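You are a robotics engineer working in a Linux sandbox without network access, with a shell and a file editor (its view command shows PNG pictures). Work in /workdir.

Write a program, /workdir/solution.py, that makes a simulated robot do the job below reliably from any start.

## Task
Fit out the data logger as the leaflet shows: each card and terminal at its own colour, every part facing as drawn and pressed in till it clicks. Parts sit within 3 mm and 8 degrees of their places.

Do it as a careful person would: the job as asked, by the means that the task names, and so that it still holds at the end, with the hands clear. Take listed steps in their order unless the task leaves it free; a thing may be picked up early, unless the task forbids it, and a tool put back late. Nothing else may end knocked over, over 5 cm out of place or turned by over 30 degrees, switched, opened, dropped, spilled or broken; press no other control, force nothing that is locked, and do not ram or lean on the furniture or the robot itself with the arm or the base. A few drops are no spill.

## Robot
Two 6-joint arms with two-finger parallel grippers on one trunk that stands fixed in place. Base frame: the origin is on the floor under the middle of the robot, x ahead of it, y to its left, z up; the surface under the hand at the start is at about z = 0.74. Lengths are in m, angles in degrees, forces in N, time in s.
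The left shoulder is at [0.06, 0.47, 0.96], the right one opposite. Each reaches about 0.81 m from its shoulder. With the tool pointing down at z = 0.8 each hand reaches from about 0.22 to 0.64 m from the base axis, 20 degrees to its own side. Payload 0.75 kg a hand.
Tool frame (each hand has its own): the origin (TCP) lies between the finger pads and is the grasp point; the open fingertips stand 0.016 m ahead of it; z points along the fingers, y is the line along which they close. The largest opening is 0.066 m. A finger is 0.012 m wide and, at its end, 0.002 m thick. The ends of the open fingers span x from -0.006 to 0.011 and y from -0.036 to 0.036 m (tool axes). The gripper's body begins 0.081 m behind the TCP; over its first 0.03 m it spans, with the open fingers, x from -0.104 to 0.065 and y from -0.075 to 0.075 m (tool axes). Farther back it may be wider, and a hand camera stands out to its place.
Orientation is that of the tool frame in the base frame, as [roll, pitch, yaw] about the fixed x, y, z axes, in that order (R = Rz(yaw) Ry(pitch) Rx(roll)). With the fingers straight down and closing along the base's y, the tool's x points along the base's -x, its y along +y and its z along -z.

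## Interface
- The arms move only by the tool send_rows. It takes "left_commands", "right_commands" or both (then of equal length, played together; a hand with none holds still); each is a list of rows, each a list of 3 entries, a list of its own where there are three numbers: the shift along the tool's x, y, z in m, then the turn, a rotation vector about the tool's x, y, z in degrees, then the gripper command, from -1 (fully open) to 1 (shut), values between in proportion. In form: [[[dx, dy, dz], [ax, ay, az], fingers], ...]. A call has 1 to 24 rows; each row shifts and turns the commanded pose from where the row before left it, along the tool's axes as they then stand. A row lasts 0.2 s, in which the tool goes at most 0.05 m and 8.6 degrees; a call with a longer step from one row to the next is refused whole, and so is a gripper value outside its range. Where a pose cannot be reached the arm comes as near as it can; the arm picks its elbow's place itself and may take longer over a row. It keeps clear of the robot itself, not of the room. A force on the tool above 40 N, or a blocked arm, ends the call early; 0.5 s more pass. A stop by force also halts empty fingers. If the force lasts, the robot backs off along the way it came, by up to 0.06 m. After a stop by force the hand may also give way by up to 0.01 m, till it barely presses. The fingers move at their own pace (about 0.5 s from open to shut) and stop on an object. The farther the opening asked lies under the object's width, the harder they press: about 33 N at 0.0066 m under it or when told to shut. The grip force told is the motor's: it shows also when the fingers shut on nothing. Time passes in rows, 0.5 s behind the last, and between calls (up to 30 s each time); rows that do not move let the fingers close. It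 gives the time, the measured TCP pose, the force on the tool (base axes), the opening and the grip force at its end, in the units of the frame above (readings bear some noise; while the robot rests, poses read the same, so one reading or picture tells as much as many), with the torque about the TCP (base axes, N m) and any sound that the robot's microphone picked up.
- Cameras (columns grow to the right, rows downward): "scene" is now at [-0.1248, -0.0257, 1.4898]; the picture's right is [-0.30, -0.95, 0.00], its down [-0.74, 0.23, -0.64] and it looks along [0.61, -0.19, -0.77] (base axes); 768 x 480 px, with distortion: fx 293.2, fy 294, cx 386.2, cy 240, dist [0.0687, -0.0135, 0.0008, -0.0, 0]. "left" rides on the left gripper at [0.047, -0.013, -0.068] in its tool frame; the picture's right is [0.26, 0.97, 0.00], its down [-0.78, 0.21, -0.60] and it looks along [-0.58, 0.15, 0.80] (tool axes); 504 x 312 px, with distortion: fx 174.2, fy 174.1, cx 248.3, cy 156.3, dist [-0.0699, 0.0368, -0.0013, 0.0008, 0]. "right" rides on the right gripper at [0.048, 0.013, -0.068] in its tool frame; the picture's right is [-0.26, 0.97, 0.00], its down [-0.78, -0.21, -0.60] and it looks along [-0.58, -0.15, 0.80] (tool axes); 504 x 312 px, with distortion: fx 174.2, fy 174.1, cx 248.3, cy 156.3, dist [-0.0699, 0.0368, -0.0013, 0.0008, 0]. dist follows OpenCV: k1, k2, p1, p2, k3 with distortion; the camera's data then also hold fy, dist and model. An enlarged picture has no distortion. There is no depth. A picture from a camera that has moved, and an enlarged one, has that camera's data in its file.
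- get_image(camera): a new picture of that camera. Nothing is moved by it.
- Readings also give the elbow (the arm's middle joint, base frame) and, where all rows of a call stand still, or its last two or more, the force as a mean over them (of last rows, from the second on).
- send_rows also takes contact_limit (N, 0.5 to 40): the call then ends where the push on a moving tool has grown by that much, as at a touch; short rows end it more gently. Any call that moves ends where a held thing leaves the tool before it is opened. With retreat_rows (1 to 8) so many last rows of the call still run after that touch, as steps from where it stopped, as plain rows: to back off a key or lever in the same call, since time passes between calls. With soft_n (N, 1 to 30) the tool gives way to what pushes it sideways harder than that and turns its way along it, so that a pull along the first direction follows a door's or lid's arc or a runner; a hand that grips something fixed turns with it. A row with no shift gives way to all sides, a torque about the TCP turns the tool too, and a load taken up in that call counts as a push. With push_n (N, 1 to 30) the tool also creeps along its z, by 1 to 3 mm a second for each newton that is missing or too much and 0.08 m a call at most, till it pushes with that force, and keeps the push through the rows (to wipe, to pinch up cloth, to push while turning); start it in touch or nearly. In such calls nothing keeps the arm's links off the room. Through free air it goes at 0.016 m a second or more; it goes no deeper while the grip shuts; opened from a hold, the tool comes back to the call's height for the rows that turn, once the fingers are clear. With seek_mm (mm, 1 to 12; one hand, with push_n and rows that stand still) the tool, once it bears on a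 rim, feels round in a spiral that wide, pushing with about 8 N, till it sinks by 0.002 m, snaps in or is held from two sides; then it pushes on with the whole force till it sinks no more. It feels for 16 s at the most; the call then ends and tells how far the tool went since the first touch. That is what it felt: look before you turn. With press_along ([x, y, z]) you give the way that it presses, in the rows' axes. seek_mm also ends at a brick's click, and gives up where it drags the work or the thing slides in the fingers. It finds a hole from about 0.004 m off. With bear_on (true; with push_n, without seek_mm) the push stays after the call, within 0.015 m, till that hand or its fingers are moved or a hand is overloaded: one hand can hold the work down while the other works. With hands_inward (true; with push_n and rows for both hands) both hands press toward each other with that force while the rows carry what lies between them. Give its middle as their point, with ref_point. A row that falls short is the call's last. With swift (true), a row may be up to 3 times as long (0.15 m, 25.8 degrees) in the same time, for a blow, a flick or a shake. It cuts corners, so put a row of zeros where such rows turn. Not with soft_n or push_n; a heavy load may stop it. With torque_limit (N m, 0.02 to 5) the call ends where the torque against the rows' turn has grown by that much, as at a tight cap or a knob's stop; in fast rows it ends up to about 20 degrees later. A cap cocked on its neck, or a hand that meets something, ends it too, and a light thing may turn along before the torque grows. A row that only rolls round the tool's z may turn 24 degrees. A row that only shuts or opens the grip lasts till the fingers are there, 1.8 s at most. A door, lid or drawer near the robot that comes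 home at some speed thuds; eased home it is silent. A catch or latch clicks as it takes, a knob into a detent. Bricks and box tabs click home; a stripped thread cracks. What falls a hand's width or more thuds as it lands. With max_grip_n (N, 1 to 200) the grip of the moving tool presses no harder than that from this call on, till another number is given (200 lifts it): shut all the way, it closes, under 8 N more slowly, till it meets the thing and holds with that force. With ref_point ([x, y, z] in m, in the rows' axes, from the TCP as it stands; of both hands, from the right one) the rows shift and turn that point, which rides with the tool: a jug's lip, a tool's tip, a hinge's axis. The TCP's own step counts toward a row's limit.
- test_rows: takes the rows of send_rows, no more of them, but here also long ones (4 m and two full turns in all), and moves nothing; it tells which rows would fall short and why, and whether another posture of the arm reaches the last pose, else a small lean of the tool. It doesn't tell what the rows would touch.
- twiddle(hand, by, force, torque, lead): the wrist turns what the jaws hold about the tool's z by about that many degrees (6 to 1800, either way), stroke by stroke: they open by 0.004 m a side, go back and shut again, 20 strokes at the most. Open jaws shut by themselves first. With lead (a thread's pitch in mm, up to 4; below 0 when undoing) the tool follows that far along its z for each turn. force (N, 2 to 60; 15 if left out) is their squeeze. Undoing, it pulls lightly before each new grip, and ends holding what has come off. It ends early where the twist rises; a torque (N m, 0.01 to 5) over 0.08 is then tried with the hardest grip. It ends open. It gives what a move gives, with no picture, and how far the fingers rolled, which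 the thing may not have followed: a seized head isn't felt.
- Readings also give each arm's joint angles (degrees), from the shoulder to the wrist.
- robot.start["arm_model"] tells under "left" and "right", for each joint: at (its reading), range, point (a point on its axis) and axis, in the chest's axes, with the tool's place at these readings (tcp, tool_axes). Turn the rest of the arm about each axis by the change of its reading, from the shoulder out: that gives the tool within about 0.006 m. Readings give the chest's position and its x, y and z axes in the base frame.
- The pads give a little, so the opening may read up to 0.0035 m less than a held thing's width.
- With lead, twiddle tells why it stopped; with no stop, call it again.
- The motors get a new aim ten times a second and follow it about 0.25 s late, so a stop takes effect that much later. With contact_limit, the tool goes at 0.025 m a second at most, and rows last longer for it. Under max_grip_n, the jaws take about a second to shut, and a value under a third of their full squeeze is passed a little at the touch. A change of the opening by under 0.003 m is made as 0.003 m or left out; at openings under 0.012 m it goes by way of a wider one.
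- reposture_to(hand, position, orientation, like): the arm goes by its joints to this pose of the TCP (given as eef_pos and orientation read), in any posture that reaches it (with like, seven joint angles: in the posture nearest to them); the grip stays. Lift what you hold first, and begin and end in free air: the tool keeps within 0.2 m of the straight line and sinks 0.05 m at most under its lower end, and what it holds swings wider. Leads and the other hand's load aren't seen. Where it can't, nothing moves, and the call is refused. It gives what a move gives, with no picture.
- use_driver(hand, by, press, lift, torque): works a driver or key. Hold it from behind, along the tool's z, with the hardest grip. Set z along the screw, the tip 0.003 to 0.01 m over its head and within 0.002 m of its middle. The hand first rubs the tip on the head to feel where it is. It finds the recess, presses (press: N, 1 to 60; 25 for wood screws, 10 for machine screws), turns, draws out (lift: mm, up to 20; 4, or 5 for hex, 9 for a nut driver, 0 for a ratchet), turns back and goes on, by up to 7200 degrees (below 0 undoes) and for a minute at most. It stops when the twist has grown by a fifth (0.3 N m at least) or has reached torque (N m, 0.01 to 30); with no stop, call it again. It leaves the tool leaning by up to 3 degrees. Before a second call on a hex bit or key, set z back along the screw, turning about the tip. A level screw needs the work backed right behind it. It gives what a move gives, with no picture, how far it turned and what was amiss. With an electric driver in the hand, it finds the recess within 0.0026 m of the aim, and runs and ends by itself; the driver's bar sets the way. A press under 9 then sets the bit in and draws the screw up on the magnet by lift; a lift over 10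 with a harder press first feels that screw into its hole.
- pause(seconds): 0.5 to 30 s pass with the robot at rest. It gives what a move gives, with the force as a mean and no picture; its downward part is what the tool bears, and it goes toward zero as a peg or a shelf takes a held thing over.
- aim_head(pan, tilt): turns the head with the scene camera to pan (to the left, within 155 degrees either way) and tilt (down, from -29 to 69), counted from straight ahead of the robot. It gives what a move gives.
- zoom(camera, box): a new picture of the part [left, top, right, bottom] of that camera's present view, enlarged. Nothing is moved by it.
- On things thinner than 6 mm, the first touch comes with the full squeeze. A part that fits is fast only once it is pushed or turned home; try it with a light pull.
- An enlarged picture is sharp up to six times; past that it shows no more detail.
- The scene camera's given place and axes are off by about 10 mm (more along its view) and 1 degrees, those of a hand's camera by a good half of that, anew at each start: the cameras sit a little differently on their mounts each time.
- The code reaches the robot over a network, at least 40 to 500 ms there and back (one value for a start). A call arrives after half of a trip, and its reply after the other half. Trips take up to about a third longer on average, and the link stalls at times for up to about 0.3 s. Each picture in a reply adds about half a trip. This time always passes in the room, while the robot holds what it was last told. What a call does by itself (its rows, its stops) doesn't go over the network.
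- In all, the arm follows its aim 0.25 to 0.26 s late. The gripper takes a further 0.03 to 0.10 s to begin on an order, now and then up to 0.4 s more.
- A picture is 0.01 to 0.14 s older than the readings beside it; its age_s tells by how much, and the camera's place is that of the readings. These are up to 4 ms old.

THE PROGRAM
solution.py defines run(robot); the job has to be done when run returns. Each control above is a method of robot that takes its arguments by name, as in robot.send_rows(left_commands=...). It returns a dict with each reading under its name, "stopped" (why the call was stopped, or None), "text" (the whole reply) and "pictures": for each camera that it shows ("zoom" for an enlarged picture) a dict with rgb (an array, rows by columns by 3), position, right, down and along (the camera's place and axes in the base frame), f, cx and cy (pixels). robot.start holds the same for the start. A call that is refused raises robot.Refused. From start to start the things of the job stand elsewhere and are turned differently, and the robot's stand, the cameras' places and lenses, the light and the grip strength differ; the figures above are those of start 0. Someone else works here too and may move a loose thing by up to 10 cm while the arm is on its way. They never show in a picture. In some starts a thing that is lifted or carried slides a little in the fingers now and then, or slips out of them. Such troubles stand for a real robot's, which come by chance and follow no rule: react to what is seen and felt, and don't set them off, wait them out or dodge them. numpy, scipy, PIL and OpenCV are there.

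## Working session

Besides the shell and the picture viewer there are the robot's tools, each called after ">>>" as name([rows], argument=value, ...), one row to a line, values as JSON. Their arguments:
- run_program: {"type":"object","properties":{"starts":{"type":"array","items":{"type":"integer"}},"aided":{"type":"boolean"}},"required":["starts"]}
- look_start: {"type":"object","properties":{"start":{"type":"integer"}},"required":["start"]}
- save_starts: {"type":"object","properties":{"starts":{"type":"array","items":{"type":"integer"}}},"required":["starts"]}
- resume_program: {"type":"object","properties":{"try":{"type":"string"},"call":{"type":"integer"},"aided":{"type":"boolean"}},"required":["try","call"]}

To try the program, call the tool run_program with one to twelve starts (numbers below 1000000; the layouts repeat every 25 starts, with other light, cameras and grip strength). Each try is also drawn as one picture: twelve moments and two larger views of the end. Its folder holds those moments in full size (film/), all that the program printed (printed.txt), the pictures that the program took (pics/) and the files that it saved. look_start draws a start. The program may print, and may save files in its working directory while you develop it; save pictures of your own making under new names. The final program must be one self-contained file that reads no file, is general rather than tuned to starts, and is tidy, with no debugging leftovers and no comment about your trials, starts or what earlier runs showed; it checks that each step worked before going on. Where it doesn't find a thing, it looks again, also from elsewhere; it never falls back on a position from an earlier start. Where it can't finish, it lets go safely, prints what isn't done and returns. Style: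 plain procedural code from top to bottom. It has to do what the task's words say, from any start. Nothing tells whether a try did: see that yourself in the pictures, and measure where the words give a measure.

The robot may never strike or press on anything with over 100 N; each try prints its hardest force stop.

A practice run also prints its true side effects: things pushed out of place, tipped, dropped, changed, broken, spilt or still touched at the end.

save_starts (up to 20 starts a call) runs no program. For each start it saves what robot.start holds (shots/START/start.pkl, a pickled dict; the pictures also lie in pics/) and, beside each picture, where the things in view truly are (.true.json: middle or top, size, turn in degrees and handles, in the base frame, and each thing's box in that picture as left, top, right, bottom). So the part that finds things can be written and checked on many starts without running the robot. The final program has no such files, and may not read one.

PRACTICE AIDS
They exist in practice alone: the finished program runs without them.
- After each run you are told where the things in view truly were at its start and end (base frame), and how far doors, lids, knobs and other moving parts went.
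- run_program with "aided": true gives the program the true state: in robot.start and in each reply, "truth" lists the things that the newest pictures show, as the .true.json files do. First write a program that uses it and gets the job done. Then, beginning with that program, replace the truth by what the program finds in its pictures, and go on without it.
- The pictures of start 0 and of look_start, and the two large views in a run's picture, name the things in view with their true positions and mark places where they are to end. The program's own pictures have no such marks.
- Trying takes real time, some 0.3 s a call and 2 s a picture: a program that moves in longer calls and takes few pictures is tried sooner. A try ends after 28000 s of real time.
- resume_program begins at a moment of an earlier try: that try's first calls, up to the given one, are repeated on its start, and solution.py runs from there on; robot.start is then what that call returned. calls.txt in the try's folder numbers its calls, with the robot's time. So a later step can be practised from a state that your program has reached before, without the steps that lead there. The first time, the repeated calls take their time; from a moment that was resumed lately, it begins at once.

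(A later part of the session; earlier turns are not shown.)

```bash
cd /workdir; cat src/c_vision.py src/d_arms.py
```

```text
# ---------------------------------------------------------------- laying shapes on pictures

def camera_pose(picture):
    axes = np.c_[picture['right'], picture['down'], picture['along']]
    return pose(Rotation.from_matrix(axes).as_matrix(), np.array(picture['position']) * 1000)


def tone_of(rgb):
    return cv2.GaussianBlur(np.log(rgb.astype(np.float32) + 25), (0, 0), 0.8)


def tint_of(rgb):
    tone = np.log(cv2.GaussianBlur(rgb, (0, 0), 1).astype(np.float32) + 8)
    return tone[..., [0, 2]] - tone[..., 1:2]


def flow_of(tone, grain):
    """The edges at each pixel as a vector at twice their angle, of length near 1 where they are clear."""
    dx, dy = cv2.Sobel(tone, cv2.CV_32F, 1, 0) / 4, cv2.Sobel(tone, cv2.CV_32F, 0, 1) / 4
    xx, xy, yy = (dx * dx).sum(2), (dx * dy).sum(2), (dy * dy).sum(2)
    return (np.dstack([xx - yy, 2 * xy]) / (xx + yy + grain ** 2)[..., None]).astype(np.float32)


def make_view(camera, picture, T, cover=()):
    """An enlarged picture, taken from T with the shapes of cover in the way, made ready for finding edges."""
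    rgb = np.ascontiguousarray(picture['rgb'])
    tone = tone_of(rgb)
    grain = 2.0 * np.median(norm(tone[2:] - tone[:-2], axis=2)) + 0.01
    return dict(camera=camera, rgb=rgb, tone=tone, grain=grain, flow=flow_of(tone, 2 * grain), T=T, cover=list(cover),
                f=float(picture['f']), c=np.array([picture['cx'], picture['cy']], float))


def project(view, P):
    Q = apply(inv(view['T']), P)
    return Q[..., :2] / np.maximum(Q[..., 2:], 1e-3) * view['f'] + view['c']


def inside(view, uv, margin=4):
    height, width = view['rgb'].shape[:2]
    return (uv > margin).all(-1) & (uv < [width - 1 - margin, height - 1 - margin]).all(-1)


def sample(image, uv):
    flat = uv.astype(np.float32).reshape(-1, uv.shape[-2], 2)
    out = cv2.remap(image, flat, None, cv2.INTER_LINEAR, borderMode=cv2.BORDER_REPLICATE)
    return out.reshape(uv.shape[:-1] + image.shape[2:])


def hidden(P, eye, shapes):
    """Which of the points P lie behind or in one of the solids, seen from the eye."""
    out = np.zeros(len(P), bool)
    ray = P - eye
    length = norm(ray, axis=1)
    for s in shapes:
        if s['planes'] is None:
            continue
        low, high = s['corners'].min(0), s['corners'].max(0)
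        middle = (low + high) / 2 - eye
        along = np.clip(ray @ middle / length ** 2, 0, 1)
        near = np.flatnonzero(~out & (norm(along[:, None] * ray - middle, axis=1) < norm(high - low) / 2))
        if len(near):
            a = s['planes'][:, :3] @ eye + s['planes'][:, 3] + 0.01
            b = ray[near] @ s['planes'][:, :3].T
            t = -a / np.where(np.abs(b) < 1e-9, 1e-9, b)
            out[near] = np.where(b <= -1e-9, t, 0).max(1).clip(0) < np.where(b > -1e-9, t, 1).min(1).clip(None, 1)
    return out


def edge_points(shapes, T, view, gap=5.0):
    """Points about gap pixels apart on the edges that the view shows of the shapes at T; their pixels and normals."""
    edges = np.concatenate([s['edges'] for s in shapes])
    sharp = np.concatenate([s['sharp'] for s in shapes])
    eye = apply(inv(T), view['T'][:3, 3])
    facing = (unit(eye - edges[:, 0])[:, None] * edges[:, 2:]).sum(2)
    index = np.flatnonzero(np.where(sharp, facing.max(1) > 0.03, facing[:, 0] * facing[:, 1] < 0))
    a, b = edges[index, 0], edges[index, 1]
    steps = norm(np.cross(b - a, unit(a + b - 2 * eye)), axis=1) * view['f'] / norm((a + b) / 2 - eye, axis=1) / gap
    marks = np.arange(0.5, steps.sum())
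    k = np.searchsorted(np.cumsum(steps), marks)
    part = (np.cumsum(steps)[k] - marks) / steps[k]
    P, way = a[k] + (b - a)[k] * part[:, None], unit(b - a)[k]
    uv = project(view, apply(T, P))
    keep = np.flatnonzero(inside(view, uv))
    lifted = P[keep] + 0.3 * unit(eye - P[keep])
    keep = keep[~hidden(lifted, eye, shapes) & ~hidden(apply(T, lifted), view['T'][:3, 3], view['cover'])]
    tangent = unit(project(view, apply(T, P[keep] + 0.1 * way[keep])) - uv[keep])
    view['last'] = index[k][keep], part[keep]  #D
    return P[keep], uv[keep], tangent[:, ::-1] * [1, -1]


def find_edges(view, uv, normal, reach):
    """For each point the offsets along its normal of the steps in colour near it, and how clear they are."""
    offsets = np.arange(-reach - 2, reach + 2.1, 1.0)
    across = uv[:, None] + offsets[:, None] * normal[:, None]
    along = normal[:, None, ::-1] * [1, -1]
    profile = sum(sample(view['tone'], across + k * along) for k in (-2, -1, 0, 1, 2)) / 5
    slope = norm(profile[:, 2:] - profile[:, :-2], axis=2)
    a, b, c = slope[:, :-2], slope[:, 1:-1], slope[:, 2:]
    peak = (b >= a) & (b > c)
    place = offsets[2:-2] + np.where(peak, 0.5 * (c - a) / np.maximum(2 * b - a - c, 1e-6), 0)
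    clear = peak * b ** 3 / (b ** 3 + view['grain'] ** 3)
    return place, clear * (0.5 + 0.5 * b / (b + 4 * view['grain']))


def fit(shapes, T, views, spread, pivot, x, reaches=(6, 3)):
    """Refines the nudge x of T till the shapes' edges lie on those of the views.

    Gives the nudge, the share of the edges that were found, and the information matrix."""
    prior = inv(spread)
    score, H = 0.0, prior
    for reach in reaches:
        sets = [(view, *edge_points(shapes, nudged(T, x, pivot), view)) for view in views]
        sets = [(view, P, uv, normal, *find_edges(view, uv, normal, reach)) for view, P, uv, normal in sets
                if len(P) > 8]
        if not sets:
            return x, 0.0, prior
        for blur in np.geomspace(reach / 2, max(0.8, reach / 6), 6):
            H, g, hits = prior.copy(), -prior @ x, []
            for view, P, first, normal, place, clear in sets:
                X = apply(nudged(T, x, pivot), P)
                uv = project(view, X)
                gaps = place - ((uv - first) * normal).sum(1)[:, None]
                pulls = clear * np.exp(-0.5 * (gaps / blur) ** 2)
                total = pulls.sum(1)
                gap, weight = (pulls * gaps).sum(1) / (total + 1e-9), total / (total + 0.15) / (3 * blur ** 2)
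                depth = (X - view['T'][:3, 3]) @ view['T'][:3, 2]
                d = np.c_[normal * view['f'], -((uv - view['c']) * normal).sum(1)] @ view['T'][:3, :3].T
                J = np.c_[d, np.radians(np.cross(X - pivot - x[:3], d))] / depth[:, None]
                H += J.T @ (J * weight[:, None])
                g += J.T @ (gap * weight)
                hits.append(pulls.max(1))
            x = x + np.linalg.solve(H, g)
            score = np.concatenate(hits).mean()
    return x, score, H


def edge_hits(view, uv, normal):
    """How well the view shows an edge at each of these pixels."""
    place, clear = find_edges(view, uv, normal, 2)
    return (clear * np.exp(-0.5 * place ** 2)).max(1)


def evidence(shapes, T, view):
    """How many more of the shapes' edge points the view shows than it lacks, roughly."""
    _, uv, normal = edge_points(shapes, T, view, 2.0)
    return (edge_hits(view, uv, normal) - 0.3).sum() if len(uv) > 7 else 0.0


def agreement(shapes, T, view):
    """How well a close view shows the shapes at T, by those edges that it would not show without them.

    The edges of their main direction count for no more than the rest."""
    _, uv, normal = edge_points(shapes, T, view, 2.0)
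    shown = len(uv) / (len(edge_points(shapes, T, dict(view, cover=[]), 2.0)[0]) + 1)
    fresh = view['known'].query(np.c_[uv, 2 * doubled(normal)])[0] > 2.2
    if fresh.sum() < 25:
        return 0.0
    hits, ways = edge_hits(view, uv[fresh], normal[fresh]), doubled(normal[fresh])
    alike = ways @ ways.T > 0.7
    main = alike[alike.sum(1).argmax()]
    return np.sqrt(hits[main].sum() * hits[~main].sum() / (main.sum() + 2) / ((~main).sum() + 2)) * min(0.4 + shown, 1)


def doubled(normal):
    """Directions in the form of a view's flow, in which opposite ones are the same."""
    return np.c_[normal[:, 0] ** 2 - normal[:, 1] ** 2, 2 * normal[:, 0] * normal[:, 1]].astype(np.float32)


def locate(shapes, T, views, spread, pivot, count=4000):
    """Searches the poses near T, within the covariance spread about the pivot, for the one that the views show."""
    sets = []
    for view in views:
        P, uv, normal = edge_points(shapes, T, view, 3.0)
        chosen = RANDOM.permutation(len(P))[:160]
        if len(P) > 8:
            sets.append((view, P[chosen], doubled(normal[chosen])))
    if not sets:
        return dict(T=T, x=np.zeros(6), score=0.0, merit=0.0, H=inv(spread))
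    root = np.linalg.cholesky(spread)
    view, P, _ = sets[0]
    trial = project(view, apply(nudged(T, RANDOM.normal(size=(50, 6)) @ root.T, pivot), P))
    scatter = np.median(norm(trial - np.median(trial, 0), axis=2))
    best = np.zeros((1, 6))
    for size, keep in ((1.3, 60), (0.4, 30), (0.15, count)):
        Z = best[RANDOM.integers(len(best), size=count)] + size * RANDOM.normal(size=(count, 6))
        poses, blur = nudged(T, Z @ root.T, pivot), float(np.clip(size * scatter / 6, 1.2, 8))
        merit = sum((sample(cv2.GaussianBlur(view['flow'], (0, 0), blur), project(view, apply(poses, P))) * way)
                    .sum(2).mean(1) for view, P, way in sets)
        best = Z[np.argsort(-merit * np.exp(-0.004 * (Z ** 2).sum(1)))[:keep]]
    pixels = project(sets[0][0], apply(nudged(T, best[:400] @ root.T, pivot), sets[0][1]))
    fresh, results = np.ones(len(pixels), bool), [fit(shapes, T, views, spread, pivot, np.zeros(6))]
    while fresh.any() and len(results) < 4:
        k = fresh.argmax()
        fresh &= norm(pixels - pixels[k], axis=2).mean(1) > 3
        results.append(fit(shapes, T, views, spread, pivot, root @ best[k]))
    merit, x, score, H = max(((r[1] - 0.002 * r[0] @ inv(spread) @ r[0], *r) for r in results), key=first_of)
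    return dict(T=nudged(T, x, pivot), x=x, score=score, merit=merit, H=H)


# ---------------------------------------------------------------- the arms

SIDE = {'left': 1, 'right': -1}
LOW = np.array([-175, -104, 12, -175, 0, -175])
HIGH = np.array([175, 70, 178, 175, 126, 175])
STICTION = np.array([0.04, 0.6, 0.2, 0.0, 0.05, 0.0])
ARMS = {hand: dict(grip=-1.0, lead=np.array([0, -1.1, -0.4, 0, 0, 0]), slack=np.zeros(6), error=np.zeros(9),
                   doubt=np.diag(np.square([1.5, 1.5, 2, 2.5, 2.5, 2.5, 10, 10, 5])), held=None) for hand in SIDE}


def frames(hand, q):
    """The frames of the six joints and of the tool, for one set of joint angles or many."""
    q, s = np.asarray(q, float), SIDE[hand]
    waist = shift(60, 470 * s, 960) @ spin(2, -s * q[..., 0])
    shoulder = waist @ spin(1, q[..., 1])
    elbow = shoulder @ shift(60, 0, 300) @ spin(1, q[..., 2])
    forearm = elbow @ shift(z=300) @ spin(2, -s * q[..., 3])
    wrist = forearm @ spin(1, q[..., 4])
    roll = wrist @ spin(2, -s * q[..., 5])
    return waist, shoulder, elbow, forearm, wrist, roll, roll @ shift(z=199.7)


def jacobian(hand, q):
    """The tool's shift and turn for each degree of each joint."""
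    F, s = frames(hand, q), SIDE[hand]
    axes = np.array([-s * F[k][:3, 2] if k in (0, 3, 5) else F[k][:3, 1] for k in range(6)])
    levers = np.array([F[6][:3, 3] - F[k][:3, 3] for k in range(6)])
    return np.r_[np.radians(np.cross(axes, levers)).T, axes.T]


def solve_joints(hand, T):
    """The joint angles that put an ideal arm's tool at T; where that is too far, the arm is stretched."""
    s = SIDE[hand]
    d = T[..., :3, 3] - 199.7 * T[..., :3, 2] - [60, 470 * s, 960]
    upper, offset = np.hypot(60, 300), np.arctan2(60, 300)
    cosine = ((d ** 2).sum(-1) - upper ** 2 - 300 ** 2) / (600 * upper)
    bend = np.arccos(cosine.clip(-1, 1))
    lift = np.arctan2(np.hypot(d[..., 0], d[..., 1]), d[..., 2])
    lift = lift - np.arctan2(300 * np.sin(bend), upper + 300 * np.cos(bend))
    heading = np.arctan2(d[..., 1], d[..., 0])
    R = spin(1, -np.degrees(lift + bend)) @ spin(2, -np.degrees(heading)) @ T
    return np.degrees(np.stack([-s * heading, lift - offset, bend + offset, -s * np.arctan2(R[..., 1, 2], R[..., 0, 2]),
                                np.arccos(R[..., 2, 2].clip(-1, 1)), -s * np.arctan2(R[..., 2, 1], -R[..., 2, 0])], -1))


def tool_at(hand, q):
    """Where the tool truly is when the joints read q, by what the hand's camera has shown of the arm's errors."""
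    error = ARMS[hand]['error']
    return shift(*error[6:]) @ frames(hand, q + error[:6])[6]


def joints_for(hand, T):
    """What the joints read when the tool truly is at T."""
    error = ARMS[hand]['error']
    q = solve_joints(hand, shift(*-error[6:]) @ T) - error[:6]
    return (q + 180) % 360 - 180


def tool_now(hand):
    return tool_at(hand, ARMS[hand]['q'])


def tool_doubt(hand):
    """How the tool's true pose hangs on the arm's errors, and how uncertain it therefore is."""
    arm = ARMS[hand]
    J = np.c_[jacobian(hand, arm['q'] + arm['error'][:6]), np.eye(6)[:, :3]]
    return J, J @ arm['doubt'] @ J.T + doubt([0.3, 0.3, 0.3, 0.1, 0.1, 0.1])


def leaning(heading, lean, flip=0):
    """The tool pointing down and leaning toward the heading; with a flip of 180 its camera is on the upper side."""
    return spin(2, heading) @ spin(1, 180 - np.asarray(lean, float)) @ spin(2, flip)


def note_pose(hand, T):
    """Takes in a read pose of the tool. The farther the arm has gone, the less its known errors hold."""
    arm = ARMS[hand]
    q = solve_joints(hand, T)
    travel = min(np.abs(q - arm.get('q', q)).max(), 40.0)
    arm['read'], arm['q'] = T, q
    if np.trace(tool_doubt(hand)[1][:3, :3]) < 36:
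        arm['doubt'] = arm['doubt'] + np.diag(np.square([0.02, 0.03, 0.04, 0.07, 0.06, 0.07, 0.1, 0.1, 0.1])) * travel


def note_reply(reply):
    for hand in SIDE:
        turn = Rotation.from_euler('xyz', reply[hand + '_orientation'], degrees=True).as_matrix()
        note_pose(hand, pose(turn, np.array(reply[hand + '_eef_pos']) * 1000))
        ARMS[hand]['width'] = reply[hand + '_gripper_width'] * 1000
        ARMS[hand]['force'] = np.array(reply[hand + '_force'])  #D
    WORLD['clicks'] += 'snap' in str(reply.get('heard'))
    if reply.get('heard'): print('  heard', reply['heard'])  #D
    return reply


def jump(robot, hand, q):
    """Goes by the joints to q, which also makes the commanded pose known."""
    arm = ARMS[hand]
    T = frames(hand, np.maximum(q + arm['lead'], LOW + 4))[6]
    note_reply(robot.reposture_to(hand=hand, position=(T[:3, 3] / 1000).tolist(), like=np.insert(q, 2, 0).tolist(),
                                  orientation=Rotation.from_matrix(T[:3, :3]).as_euler('xyz', degrees=True).tolist()))
    arm.update(aim=T, slack=np.zeros(6), adrift=False)


def anchor(robot, hand):
    """After a stop or a push, which leave the commanded pose unknown, commands the arm to stay where it is."""
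    if ARMS[hand]['adrift']:
        jump(robot, hand, ARMS[hand]['q'])


def send(robot, hand, aims, hold=1, **options):
    """Commands the tool through the poses, a row for each, in steps of whole tenths of a mm. Gives the last reply."""
    arm, rows = ARMS[hand], []
    for T in aims:
        step = inv(arm['aim']) @ T
        step[:3, 3] = step[:3, 3].round(1)
        rows.append([(step[:3, 3] / 1000).tolist(), turn_of(step).tolist(), arm['grip']])
        arm['aim'] = arm['aim'] @ step
    rows += [[[0, 0, 0], [0, 0, 0], arm['grip']]] * hold
    for k in range(0, len(rows), 24):
        reply = note_reply(robot.send_rows(**{hand + '_commands': rows[k:k + 24]}, **options))
        if reply['stopped'] or options:
            print('  stop:', reply['stopped'], arm['force'])  #D
            arm['adrift'] = True
            break
    return reply


def between(hand, a, b, pace):
    """Joint angles from a to b, a left out, so close that the tool goes less than pace and 7.5 degrees at a time."""
    T = frames(hand, np.linspace(a, b, 21))[6]
    D = inv(T[:-1]) @ T[1:]
    count = 20 * max(norm(D[:, :3, 3], axis=1).max() / pace, norm(turn_of(D), axis=1).max() / 7.5)
    return np.linspace(a, b, int(count) + 2)[1:]


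def follow(robot, hand, path, pace=35.0):
    """Leads the joints through the path, ahead of them by their sag and stiction."""
    anchor(robot, hand)
    arm = ARMS[hand]
    last, command, commands = arm['q'], solve_joints(hand, arm['aim']), []
    for goal in path:
        for q in between(hand, last, goal, pace):
            arm['slack'] = np.clip(arm['slack'] + 8 * (q - last), -STICTION, STICTION)
            wanted = np.maximum(q + arm['lead'] + arm['slack'], LOW + 4)
            commands += list(between(hand, command, wanted, max(pace, 20.0) + 12))
            last, command = q, wanted
    return send(robot, hand, frames(hand, commands)[6])


def straight(hand, T):
    """Joint angles along the straight way from where the tool is to T, as far as the arm can follow it."""
    start = tool_now(hand)
    x = np.r_[T[:3, 3] - start[:3, 3], turn_of(T @ inv(start))]
    shares = np.linspace(0, 1, int(norm(x[:3]) / 15) + 2)[1:]
    path = joints_for(hand, nudged(start, shares[:, None] * x, start[:3, 3]))
    steps = np.abs(np.diff(np.r_[[ARMS[hand]['q']], path], axis=0)).max(1)
    good = (steps < 90) & (path > LOW).all(1) & (path < HIGH).all(1)
    return path[np.logical_and.accumulate(good)]


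def glide(robot, hand, T, pace=20.0):
    """Moves the tool straight to T. Tells whether it could set out for all the way and was not stopped."""
    path = straight(hand, T)
    if not len(path):
        return False
    return not follow(robot, hand, path, pace)['stopped'] and norm(tool_at(hand, path[-1]) - T) < 0.1


def steer(robot, hand, T, points):
    """One small step that takes the points, which ride with the tool, toward their places at T.

    Shoulder and elbow stick when they turn back, so the other joints stand in for them where they can."""
    anchor(robot, hand)
    arm, now, middle = ARMS[hand], tool_now(hand), np.mean(points, 0)
    J = jacobian(hand, arm['q'] + arm['error'][:6])
    J[:3] += np.radians(np.cross(J[3:].T, now[:3, :3] @ middle)).T
    x = np.r_[apply(T, middle) - apply(now, middle), turn_of(T @ inv(now))] * [0.6, 0.6, 1, 0.5, 0.5, 0.5]
    fineness = 1 / np.array([0.3, 0.3, 0.6] + [18 / max(norm(points - middle, axis=1).max(), 30)] * 3)
    A, b = J * fineness[:, None], x * fineness
    options = []
    for free in ([1, 1, 1, 1, 1, 1], [1, 0, 1, 1, 1, 1], [1, 1, 0, 1, 1, 1], [1, 0, 0, 1, 1, 1]):
        step = np.linalg.solve((A * free).T @ (A * free) + 0.2 * np.eye(6), (A * free).T @ b)
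        options.append((((A @ step - b) ** 2).sum() + 5 * (step * arm['slack'] < 0)[1:3].sum(), step))
    step = min(options, key=lambda option: option[0])[1]
    step = step / max(np.abs(step).max() / 4, 1)
    slack = np.clip(arm['slack'] + 8 * step, -STICTION, STICTION)
    command = solve_joints(hand, arm['aim'])
    wanted = np.maximum(command + step + slack - arm['slack'], LOW + 4)
    arm['slack'] = slack
    return send(robot, hand, frames(hand, between(hand, command, wanted, 6))[6])


def gap_to(hand, T, points):
    """How far the points that ride with the tool are off their plumb lines at T at worst, and how high the lowest is."""
    gaps = apply(tool_now(hand), points) - apply(T, points)
    return norm(gaps[:, :2], axis=1).max(), gaps[:, 2].min()


def sink(robot, hand, T, points, pace, give=9.0, steered=True):
    """Lowers the points that ride with the tool to their places at T, or till the arm has given way by give mm.

    Unless it is steered, it goes aside wherever it is pushed. Gives the height that is left."""
    arm, behind = ARMS[hand], 0.0
    for _ in range(50):
        off, high = gap_to(hand, T, points)
        if behind > give or high < 0.7 and (off < 0.7 or high < -1 or not steered):
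            break
        step = np.clip(high - steered * off, 0.3, pace)
        if steer(robot, hand, shift(z=high - step) @ T if steered else shift(z=-step) @ tool_now(hand), points)['stopped']:
            break
        gone = high - gap_to(hand, T, points)[1]
        if VERBOSE: print('    sink', np.round(gap_to(hand, T, points), 1), (apply(tool_now(hand), points) - apply(T, points)).mean(0).round(1), turn_of(tool_now(hand) @ inv(T)).round(1), arm['force'], (solve_joints(hand, arm['aim']) - arm['q']).round(1))  #D
        behind = 0.0 if gone > max(step / 2, 0.5) else behind + step - gone
        if steered and not behind:
            arm['lead'] = solve_joints(hand, arm['aim']) - arm['q'] - arm['slack']
    return gap_to(hand, T, points)[1]


def set_fingers(robot, hand, opening):
    """Opens the fingers to that width, or shuts them with 0. Gives the width that they have come to."""
    anchor(robot, hand)
    ARMS[hand]['grip'] = float(np.clip(1 - opening / 33, -1, 1))
    send(robot, hand, [], 4)
    return ARMS[hand]['width']


def finger_shapes(width):
    w = width / 2
    return [loft(*[ring(x0, x1, *sorted([s * (w + inner), s * (w + outer)]), z) for x0, x1, inner, outer, z in
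                   ((-28, 33, 4, 26, -52), (-22, 32, 3, 25, -35), (-3.3, 8.5, -0.7, 2.8, 17))]) for s in (-1, 1)]


def finger_outline(width):
    """The fingers' edges as their own hand's camera sees them."""
    edge = np.array([[13.7, 15.5, -15], [7.5, 1.76, 16], [7.5, 0, 16], [-2.3, 0, 16], [-18.8, 4.5, -30]])
    return [line(((edge + [0, width / 2, 0]) * [1, s, 1])[::s], (1, 0, 0)) for s in (-1, 1)]
```

```bash
cd /workdir; cat src/e_see.py src/e_seek.py
```

```text
# ---------------------------------------------------------------- looking

LENSES = {}
GREYS = {}


def zoom(robot, camera, T, point, times):
    """An enlarged picture round the point, from the camera that is at T."""
    lens = LENSES[camera]
    Q = apply(inv(T), point)
    xy = Q[:2] / max(Q[2], 1e-3)
    r2 = min(xy @ xy, 2.0)
    middle = xy * (1 + lens['dist'][0] * r2 + lens['dist'][1] * r2 ** 2) * lens['f'] + [lens['cx'], lens['cy']]
    size = np.array(lens['rgb'].shape[1::-1])
    half = size / times / 2
    middle = np.clip(middle, half, size - half)
    return robot.zoom(camera=camera, box=np.r_[middle - half, middle + half].round().astype(int).tolist())['pictures']['zoom']


def hand_view(robot, hand, point, times):
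    """A view of the point from the hand's camera, placed where that camera is believed to be."""
    arm = ARMS[hand]
    picture = zoom(robot, hand, tool_now(hand) @ arm['mount'], point, times)
    note_pose(hand, camera_pose(picture) @ inv(arm['told']))
    return make_view(hand, picture, tool_now(hand) @ arm['mount'], moved(finger_shapes(arm['width']), tool_now(hand)))


def find_mount(robot, hand):
    """Finds where the hand's camera really sits, from the outline of the open fingers."""
    arm = ARMS[hand]
    arm['mount'] = arm['told']
    view = dict(hand_view(robot, hand, apply(tool_now(hand), (2, 0, 5)), 1.7), T=arm['told'], cover=[])
    outline = finger_outline(arm['width'])
    P, _, normal = edge_points(outline, np.eye(4), view, 8)
    grey = view['tone'].mean(2)
    grey = cv2.GaussianBlur(np.minimum(grey, np.percentile(grey, 15) + 0.5), (0, 0), 2.5)
    shifts = np.mgrid[-20:21:2, -20:21:2, -20:21:2].reshape(3, -1).T
    uv = project(view, P + shifts[:, None])
    best = shifts[(sample(grey, uv - 5 * normal) - sample(grey, uv + 5 * normal)).mean(1).argmax()]
    x, score, _ = fit(outline, np.eye(4), [view], doubt([8, 8, 8, 0.4, 0.4, 0.4]), arm['told'][:3, 3],
                      np.r_[best, 0, 0, 0], (16, 8, 4))
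    arm['mount'] = inv(nudged(np.eye(4), x, arm['told'][:3, 3])) @ arm['told']
    print('  mount', hand, x.round(1), round(score, 2))  #D
    return score > 0.5


def scene_view(robot, point, times):
    picture = zoom(robot, 'scene', WORLD['scene'] @ WORLD['head'], point, times)
    return make_view('scene', picture, WORLD['scene'] @ camera_pose(picture))


def note_grey(view):
    """Notes the tint in which the view's camera shows the grey jig."""
    P = apply(WORLD['chassis'], np.mgrid[-120:105:8, -290:290:8, 1:2].reshape(3, -1).T)
    uv = project(view, P[~hidden(P, view['T'][:3, 3], moved(standing_shapes(), WORLD['chassis']) + view['cover'])])
    if inside(view, uv).sum() > 50:
        GREYS[view['camera']] = np.median(sample(tint_of(view['rgb']), uv[None, inside(view, uv)])[0], 0)


def find_chassis(robot):
    """Finds the chassis with the scene camera, and that camera's error from the chassis' standing level."""
    shapes = FIXTURE + [s for y in RACK for s in moved(PARTS[0]['shapes'], shift(y=y))]
    for pan, tilt in ((-3, 48), (-20, 45), (15, 45)):
        robot.aim_head(pan=pan, tilt=tilt)
        WORLD['head'] = camera_pose(robot.get_image(camera='scene')['pictures']['scene'])
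        T = shift(540, 0, TABLE + JIG) @ shift(y=700 * np.tan(np.radians(pan)))
        view = scene_view(robot, T[:3, 3], 2.0)
        T = locate(shapes, T, [view], doubt([45, 70, 8, 1, 1, 6]), T[:3, 3], 25000)['T']
        views = [scene_view(robot, apply(T, (0, y, 20)), 4.5) for y in (-110, 140)]
        found = locate(shapes, T, views, doubt([5, 5, 5, 1, 1, 1]), T[:3, 3])
        print('  chassis', found['T'][:3, 3].round(1), turn_of(found['T']).round(1), round(found['score'], 2))  #D
        if found['score'] > 0.4:
            T, eye = found['T'], WORLD['head'][:3, 3]
            tilted = Rotation.align_vectors([[0, 0, 1]], [T[:3, 2]])[0].as_rotvec(degrees=True)
            level = nudged(np.eye(4), np.r_[0, 0, 0, 0.7 * tilted], eye)
            middle = apply(level, T[:3, 3])
            WORLD['chassis'] = shift(middle[0], middle[1], TABLE + JIG) @ spin(2, turn_of(T)[2])
            WORLD['scene'] = WORLD['chassis'] @ inv(T)
            note_grey(dict(view, T=WORLD['scene'] @ view['T']))
            return True
    return False


def take_bearings(robot, hand, point, but=None):
    """Corrects what is known of the arm's errors by where its camera sees the fixture round the point."""
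    arm, view = ARMS[hand], hand_view(robot, hand, point, 1.6)
    cover = loose_shapes(but)
    if arm['held']:
        cover += moved(arm['held']['shapes'], tool_now(hand) @ arm['hold'])
    shapes, covered = standing_shapes(but), dict(view, cover=view['cover'] + cover)
    if len(edge_points(shapes, WORLD['chassis'], covered)[0]) < 250:
        return False
    J, spread = tool_doubt(hand)
    found = locate(shapes, WORLD['chassis'], [covered], spread, tool_now(hand)[:3, 3],
                   20000 if np.trace(spread) > 150 else 3000)
    print('  bearings', hand, found['x'].round(1), round(found['score'], 2), 'prior', np.sqrt(np.diag(spread)).round(1))  #D
    if found['score'] < 0.35:
        return False
    if hand not in GREYS:
        note_grey(dict(view, T=WORLD['chassis'] @ inv(found['T']) @ view['T']))
    true = WORLD['chassis'] @ inv(found['T']) @ tool_now(hand)
    gain = arm['doubt'] @ J.T @ inv(J @ arm['doubt'] @ J.T)
    for _ in range(3):
        now = tool_now(hand)
        arm['error'] = arm['error'] + gain @ np.r_[true[:3, 3] - now[:3, 3], turn_of(true @ inv(now))]
    arm['doubt'] = arm['doubt'] - gain @ (J @ arm['doubt'] @ J.T - inv(found['H']) * 4 - doubt([0.3] * 3 + [0.15] * 3)) @ gain.T
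    return True


def part_view(robot, camera, part, T):
    """A close view of the part at T, with the other things that may be in the way."""
    if camera == 'scene':
        view = scene_view(robot, middle_of(part, T), 6)
    else:
        eye = tool_now(camera) @ ARMS[camera]['mount']
        rays = unit(apply(inv(eye) @ T, part['corners']))
        middle = unit(rays.min(0) + rays.max(0))
        times = np.clip(0.75 * middle[2] ** 2 / (norm(rays - middle, axis=1).max() + 0.05), 1.2, 4)
        view = hand_view(robot, camera, apply(eye, 100 * middle), times)
    others = moved(standing_shapes(part), WORLD['chassis']) + loose_shapes(part)
    _, uv, normal = edge_points(others, np.eye(4), view, 1.5)
    return dict(view, cover=view['cover'] + others[1:], known=cKDTree(np.c_[uv, 2 * doubled(normal)]))


def see_held(robot, hand):
    """Finds how the part sits in the fingers. Tells whether it was seen."""
    arm = ARMS[hand]
    part, view = arm['held'], part_view(robot, hand, arm['held'], tool_now(hand) @ arm['hold'])
    tool = tool_now(hand)
    found = dict(score=0.0)
    for play in (1, 3):
        spread = doubt([1.5 * play, 0.6, 1.5 * play, 1.5, 3 * play, 1.5], tool)
        trial = locate(part['shapes'], tool @ arm['hold'], [view], spread, apply(tool, TIP), 2500 * play)
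        print('  held', (tool[:3, :3].T @ trial['x'].reshape(2, 3).T).T.ravel().round(1), round(trial['score'], 2))  #D
        found = trial if trial['score'] > found['score'] + 0.04 else found
        if found['score'] > 0.6:
            break
    if found['score'] > 0.4:
        arm['hold'] = inv(tool) @ found['T']
    return found['score'] > 0.4


# ---------------------------------------------------------------- finding loose parts

def likeness(view, part):
    """For each pixel of the view, how well it has the part's colour."""
    tint = np.array(TINTS[part['name']])
    off = norm(tint_of(view['rgb']) - GREYS[view['camera']] - tint, axis=2) / (0.08 + 0.14 * norm(tint))
    return np.exp(-0.5 * off ** 2).astype(np.float32)


def inner_pixels(part, T, view, outline):
    """Pixels on the part's coloured body that lie well off its edges."""
    corners = part['shapes'][0]['corners']
    uv = project(view, apply(T, RANDOM.uniform(corners.min(0) + 0.5, corners.max(0) - 0.5, (80, 3))))
    return uv[np.argsort(-norm(uv[:, None] - outline, axis=2).min(1))[:16]]


def explained(view, part):
    """Where a wide view shows the edges of known things, or something large that stands beside the jig."""
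    chassis = WORLD['chassis']
    odd = (norm(tint_of(view['rgb']) - GREYS[view['camera']] - TINTS['table'], axis=2) > 0.2).astype(np.uint8)
    jig = project(view, apply(chassis, FIXTURE[0]['corners'])).clip(-9999, 9999)
    cv2.fillConvexPoly(odd, cv2.convexHull(jig.astype(np.int32)), 0)
    mask = cv2.dilate(cv2.morphologyEx(cv2.medianBlur(odd, 9), cv2.MORPH_OPEN, np.ones((45, 45))), np.ones((5, 5)))
    shapes = moved(standing_shapes(part), chassis) + loose_shapes(part)
    columns, rows = edge_points(shapes, np.eye(4), dict(view, cover=[]), 2)[1].round().astype(int).T
    mask[rows, columns] = 1
    return cv2.dilate(mask, np.ones((5, 5)))


def value_at(view, image, points):
    """What the image, which matches the view, holds at each of the points; 0 outside it."""
    uv = project(view, points)
    seen = inside(view, uv, 10)
    columns, rows = (uv * seen[:, None]).astype(int).T
    return image[rows, columns] * seen


def tinted(view, part, points):
    """Which of the points the view shows near something of the part's colour."""
    return value_at(view, cv2.dilate(cv2.blur(likeness(view, part), (5, 5)), np.ones((21, 21))), points) > 0.4


def scan(part, view, lies):
    """Poses in which a wide view might show the part lying about in one of these ways, each with its merit."""
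    flow = flow_of(tone_of(cv2.medianBlur(view['rgb'], 5)), 0.8 * view['grain'])
    like = likeness(view, part) * (1 - norm(flow, axis=2))
    if norm(TINTS[part['name']]) < 0.2:
        flow *= 1 - explained(view, part)[..., None]
    flow = cv2.GaussianBlur(flow, (0, 0), 1.0)
    x, y = np.mgrid[-350:215:2, -400:400:2].reshape(2, -1)
    places = apply(WORLD['chassis'], np.c_[x, y, np.where((np.abs(x) < 68) & (np.abs(y) < 100), BOARD, -JIG / 2)])
    busy = value_at(view, cv2.blur(norm(flow, axis=2), (31, 31)), places + [0, 0, 8])
    places = places[tinted(view, part, places + [0, 0, 8]) & (busy > 0.08)]
    cells = places // [100 if view['camera'] == 'scene' else 40]
    gap = max(3, np.ptp(part['corners'], axis=0).max() / 18)
    found = []
    for cell in np.unique(cells, axis=0):
        here = places[(cells == cell).all(1)]
        moves = (project(view, here) - project(view, here.mean(0)))[:, None]
        for T in shift(*here.mean(0)) @ lies:
            _, uv, normal = edge_points(part['rough'], T, dict(view, cover=[]), gap)
            if len(uv) > 10:
                merit = (sample(flow, moves + uv) * doubled(normal)).sum(2).mean(1)
                merit *= sample(like, moves + inner_pixels(part, T, view, uv)).mean(1)
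                found.append((merit.max(), shift(*here[merit.argmax()] - here.mean(0)) @ T))
    return found


def middle_of(part, T=None):
    return apply(part['T'] if T is None else T, part['middle'])


def turned(part, T, turn):
    """The pose T turned about the part's middle, along the part's own axes."""
    return T @ shift(*part['middle']) @ turn @ shift(*-part['middle'])


def apart(A, B):
    """The angle between two poses."""
    return norm(turn_of(A @ inv(B)), axis=-1)


def rested(part, T, eye):
    """The pose T moved along the line of sight to where the part rests on what is under it."""
    ground = np.minimum(height_maps(part, grow=(1,))[0], TABLE + JIG + BOARD)
    points = apply(T, np.r_[part['corners'], (part['corners'] + part['middle']) / 2])
    steps = np.arange(25, -25, -0.5)[:, None] * unit(middle_of(part, T) - eye)
    gaps = np.sort(above(ground, points + steps[:, None]), axis=1)[:, :3].mean(1)
    return shift(*steps[np.argmax(gaps > 0)]) @ T if gaps.max() > 0 else T


def weigh_twins(part, T, view):
    """Adds what the view says of the part's look-alike poses at T to its votes, and gives the likeliest of them."""
    if len(part['twins']) == 1:
        return T
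    poses = T @ part['twins']
    part['votes'] += [(P, evidence(part['holes'], P, view)) for P in poses]
    tally = np.array([sum(value for voted, value in part['votes'] if apart(voted, P) < 35) for P in poses])
    first, second = np.argsort(-tally, kind='stable')[:2]
    part.update(margin=tally[first] - tally[second], rival=poses[second])
    print('    twins', tally.round(1))  #D
    return poses[first]


def confirm(part, T, view):
    """How sure it is, by its edges and its colour, that a close view shows the part near T; and its pose there."""
    turn, middle = min(7, 250 / np.ptp(part['corners'], axis=0).max()), middle_of(part, T)
    level = locate(part['rough'], T, [view], doubt([3, 3, 3, 0.7, 0.7, turn]), middle, 1500)['T']
    tilted = locate(part['rough'], level, [view], doubt([2, 2, 2, 8, 8, turn]), middle, 2500)['T']
    score, T = max((agreement(part['rough'], level, view), level),
                   (agreement(part['rough'], tilted, view) - 0.04, tilted), key=first_of)
    if score <= 0:
        return 0.0, T
    if len(part['twins']) > 1 and score > 0.3:
        twin = max(T @ part['twins'], key=lambda P: evidence(part['holes'], P, view))
        twin = locate(part['shapes'], twin, [view], doubt([1, 1, 1, 3, 3, 3]), middle, 500)['T']
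        score, T = max((score, T), (agreement(part['shapes'], twin, view), twin), key=first_of)
    outline = edge_points(part['rough'], T, dict(view, cover=[]), 3)[1]
    like = sample(likeness(view, part), inner_pixels(part, T, view, outline)[None]).mean()
    return score * min(0.3 + 2 * like, 1), T


def seat_of(part, T):
    """The home or card place in which the part at T stands, fully or part way, if any."""
    places = WORLD['chassis'] @ np.array(part['homes'] + list(CARD_PLACES) * (part['name'] in SLOTS))
    offsets = middle_of(part, T) - apply(places, part['middle'])
    near = (norm(offsets[:, :2], axis=1) < 7) & (offsets[:, 2] > -6) & (offsets[:, 2] < part['depth'] + 3)
    near &= apart(places, T) < 9
    return places[near.argmax()] if near.any() else None


def candidates(part, views, lies):
    """The few different poses that the wide views suggest most."""
    found = sorted((pair for view in views for pair in scan(part, view, lies)), key=first_of, reverse=True)
    chosen = []
    for merit, T in found[:400]:
        close = [U for U in chosen if norm(middle_of(part, T) - middle_of(part, U)) < 20]
        if len(chosen) < 14 and merit > 0.4 * found[0][0] and len(close) < 6 \
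                and all(apart(T @ part['twins'], U).min() > 25 for U in close):
            chosen.append(T)
    return chosen


def best_of(robot, camera, part, guesses):
    """Looks closely at each guess. Gives the best score, with its pose and its view."""
    views, results = [], [(0.0, None, None)]
    for T in guesses:
        middle = middle_of(part, T)
        view = next((view for point, view in views if norm(point - middle) < (60 if camera == 'scene' else 20)), None)
        if view is None:
            if max(results, key=first_of)[0] > 0.62:
                continue
            view = part_view(robot, camera, part, T)
            views.append((middle, view))
        results.append((*confirm(part, T, view), view))
    if len(results) > 1: print('  scores', part['name'], np.round([r[0] for r in results[1:]], 2))  #D
    return max(results, key=first_of)


def wide_views(robot):
    return [scene_view(robot, apply(WORLD['chassis'], (-65, y, 0)), 900 / LENSES['scene']['f']) for y in (-190, 170)]


def find(robot, part, views=None):
    """Finds the part: where it was last known, else in a card's place, else lying flat, else lying anyhow.

    It looks with the camera of the wide views, if such are given. Tells whether it found the part."""
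    camera, size = views[0]['camera'] if views else 'scene', np.ptp(part['corners'], axis=0).max()
    best = best_of(robot, camera, part, [] if part['T'] is None else [part['T']])
    for stage, enough in enumerate((0.52, 0.52, 0.56 * (norm(TINTS[part['name']]) > 0.2))):
        if best[0] >= enough or best[0] > 0.45 and seat_of(part, best[1]) is not None:
            break
        views = views or wide_views(robot)
        if stage == 0:
            places = WORLD['chassis'] @ CARD_PLACES[:8 * (part['name'] in SLOTS)]
            guesses = [T for view in views for T in places[tinted(view, part, apply(places, (-20, 0, 68)))]]
        elif stage == 1:
            period = 180 if len(part['twins']) > 1 or len(part['homes']) > 1 else 360
            turns = spin(2, np.arange(0, period, min(12, 400 / size)))
            guesses = candidates(part, views, np.concatenate([turns @ rest for rest in part['rests']]))
        else:
            lies = [spin(2, RANDOM.uniform(0, 360)) @ resting(part['shapes'], part['middle'], up)
                    for up in RANDOM.normal(size=(1000, 3))]
            guesses = candidates(part, views, np.array(lies))
        score, T, view = best_of(robot, camera, part, guesses)
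        if score > 0.3 and stage > 0:
            score, T = max((score, T), confirm(part, turned(part, T, spin(2, 180)), view), key=first_of)
        if score > best[0] + 0.03:
            best, part['votes'] = (score, T, view), []
    score, T, view = best
    if score < 0.4:
        part.update(T=None, lodged=False, votes=[])
        return False
    T = weigh_twins(part, T, view)
    part['lodged'] = seat_of(part, T) is not None
    part['T'] = T if part['lodged'] else rested(part, T, view['T'][:3, 3])
    print('  found', part['name'], round(score, 2), middle_of(part).round(1), turn_of(part['T']).round(), part['lodged'], round(part['margin'], 1))  #D
    return True


def see_loose(robot, hand, part):
    """Where the hand's camera shows the part, by that arm's reckoning; None if it isn't about where it was."""
    middle = middle_of(part)
    take_bearings(robot, hand, middle, part)
    view = part_view(robot, hand, part, part['T'])
    turn = min(4, 200 / np.ptp(part['corners'], axis=0).max())
    spread = doubt([2, 2, 2, 3, 3, turn]) + np.pad(tool_doubt(hand)[1][:3, :3], (0, 3))
    results = [locate(part['shapes'], part['T'], [view], spread, middle, 6000)]
    if len(part['twins']) > 1 and not part['lodged'] and (part['margin'] < 6 or results[0]['merit'] < 0.65):
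        rolls = turned(part, part['T'], np.array([np.eye(4), spin(0, 90), spin(1, 90), spin(2, 90)]))
        results += [locate(part['rough'], T, [view], spread, middle, 6000) for T in rolls]
    found = results[np.argmax([r['merit'] - 0.04 * (k > 1) for k, r in enumerate(results)])]
    print('  seen', found['x'].round(1), np.round([r['merit'] for r in results], 2), round(agreement(part['rough'], found['T'], view), 2))  #D
    if found['merit'] < 0.42:
        return None
    T = weigh_twins(part, found['T'], view)
    part['T'] = shift(*middle - middle_of(part, T)) @ T
    return T
```

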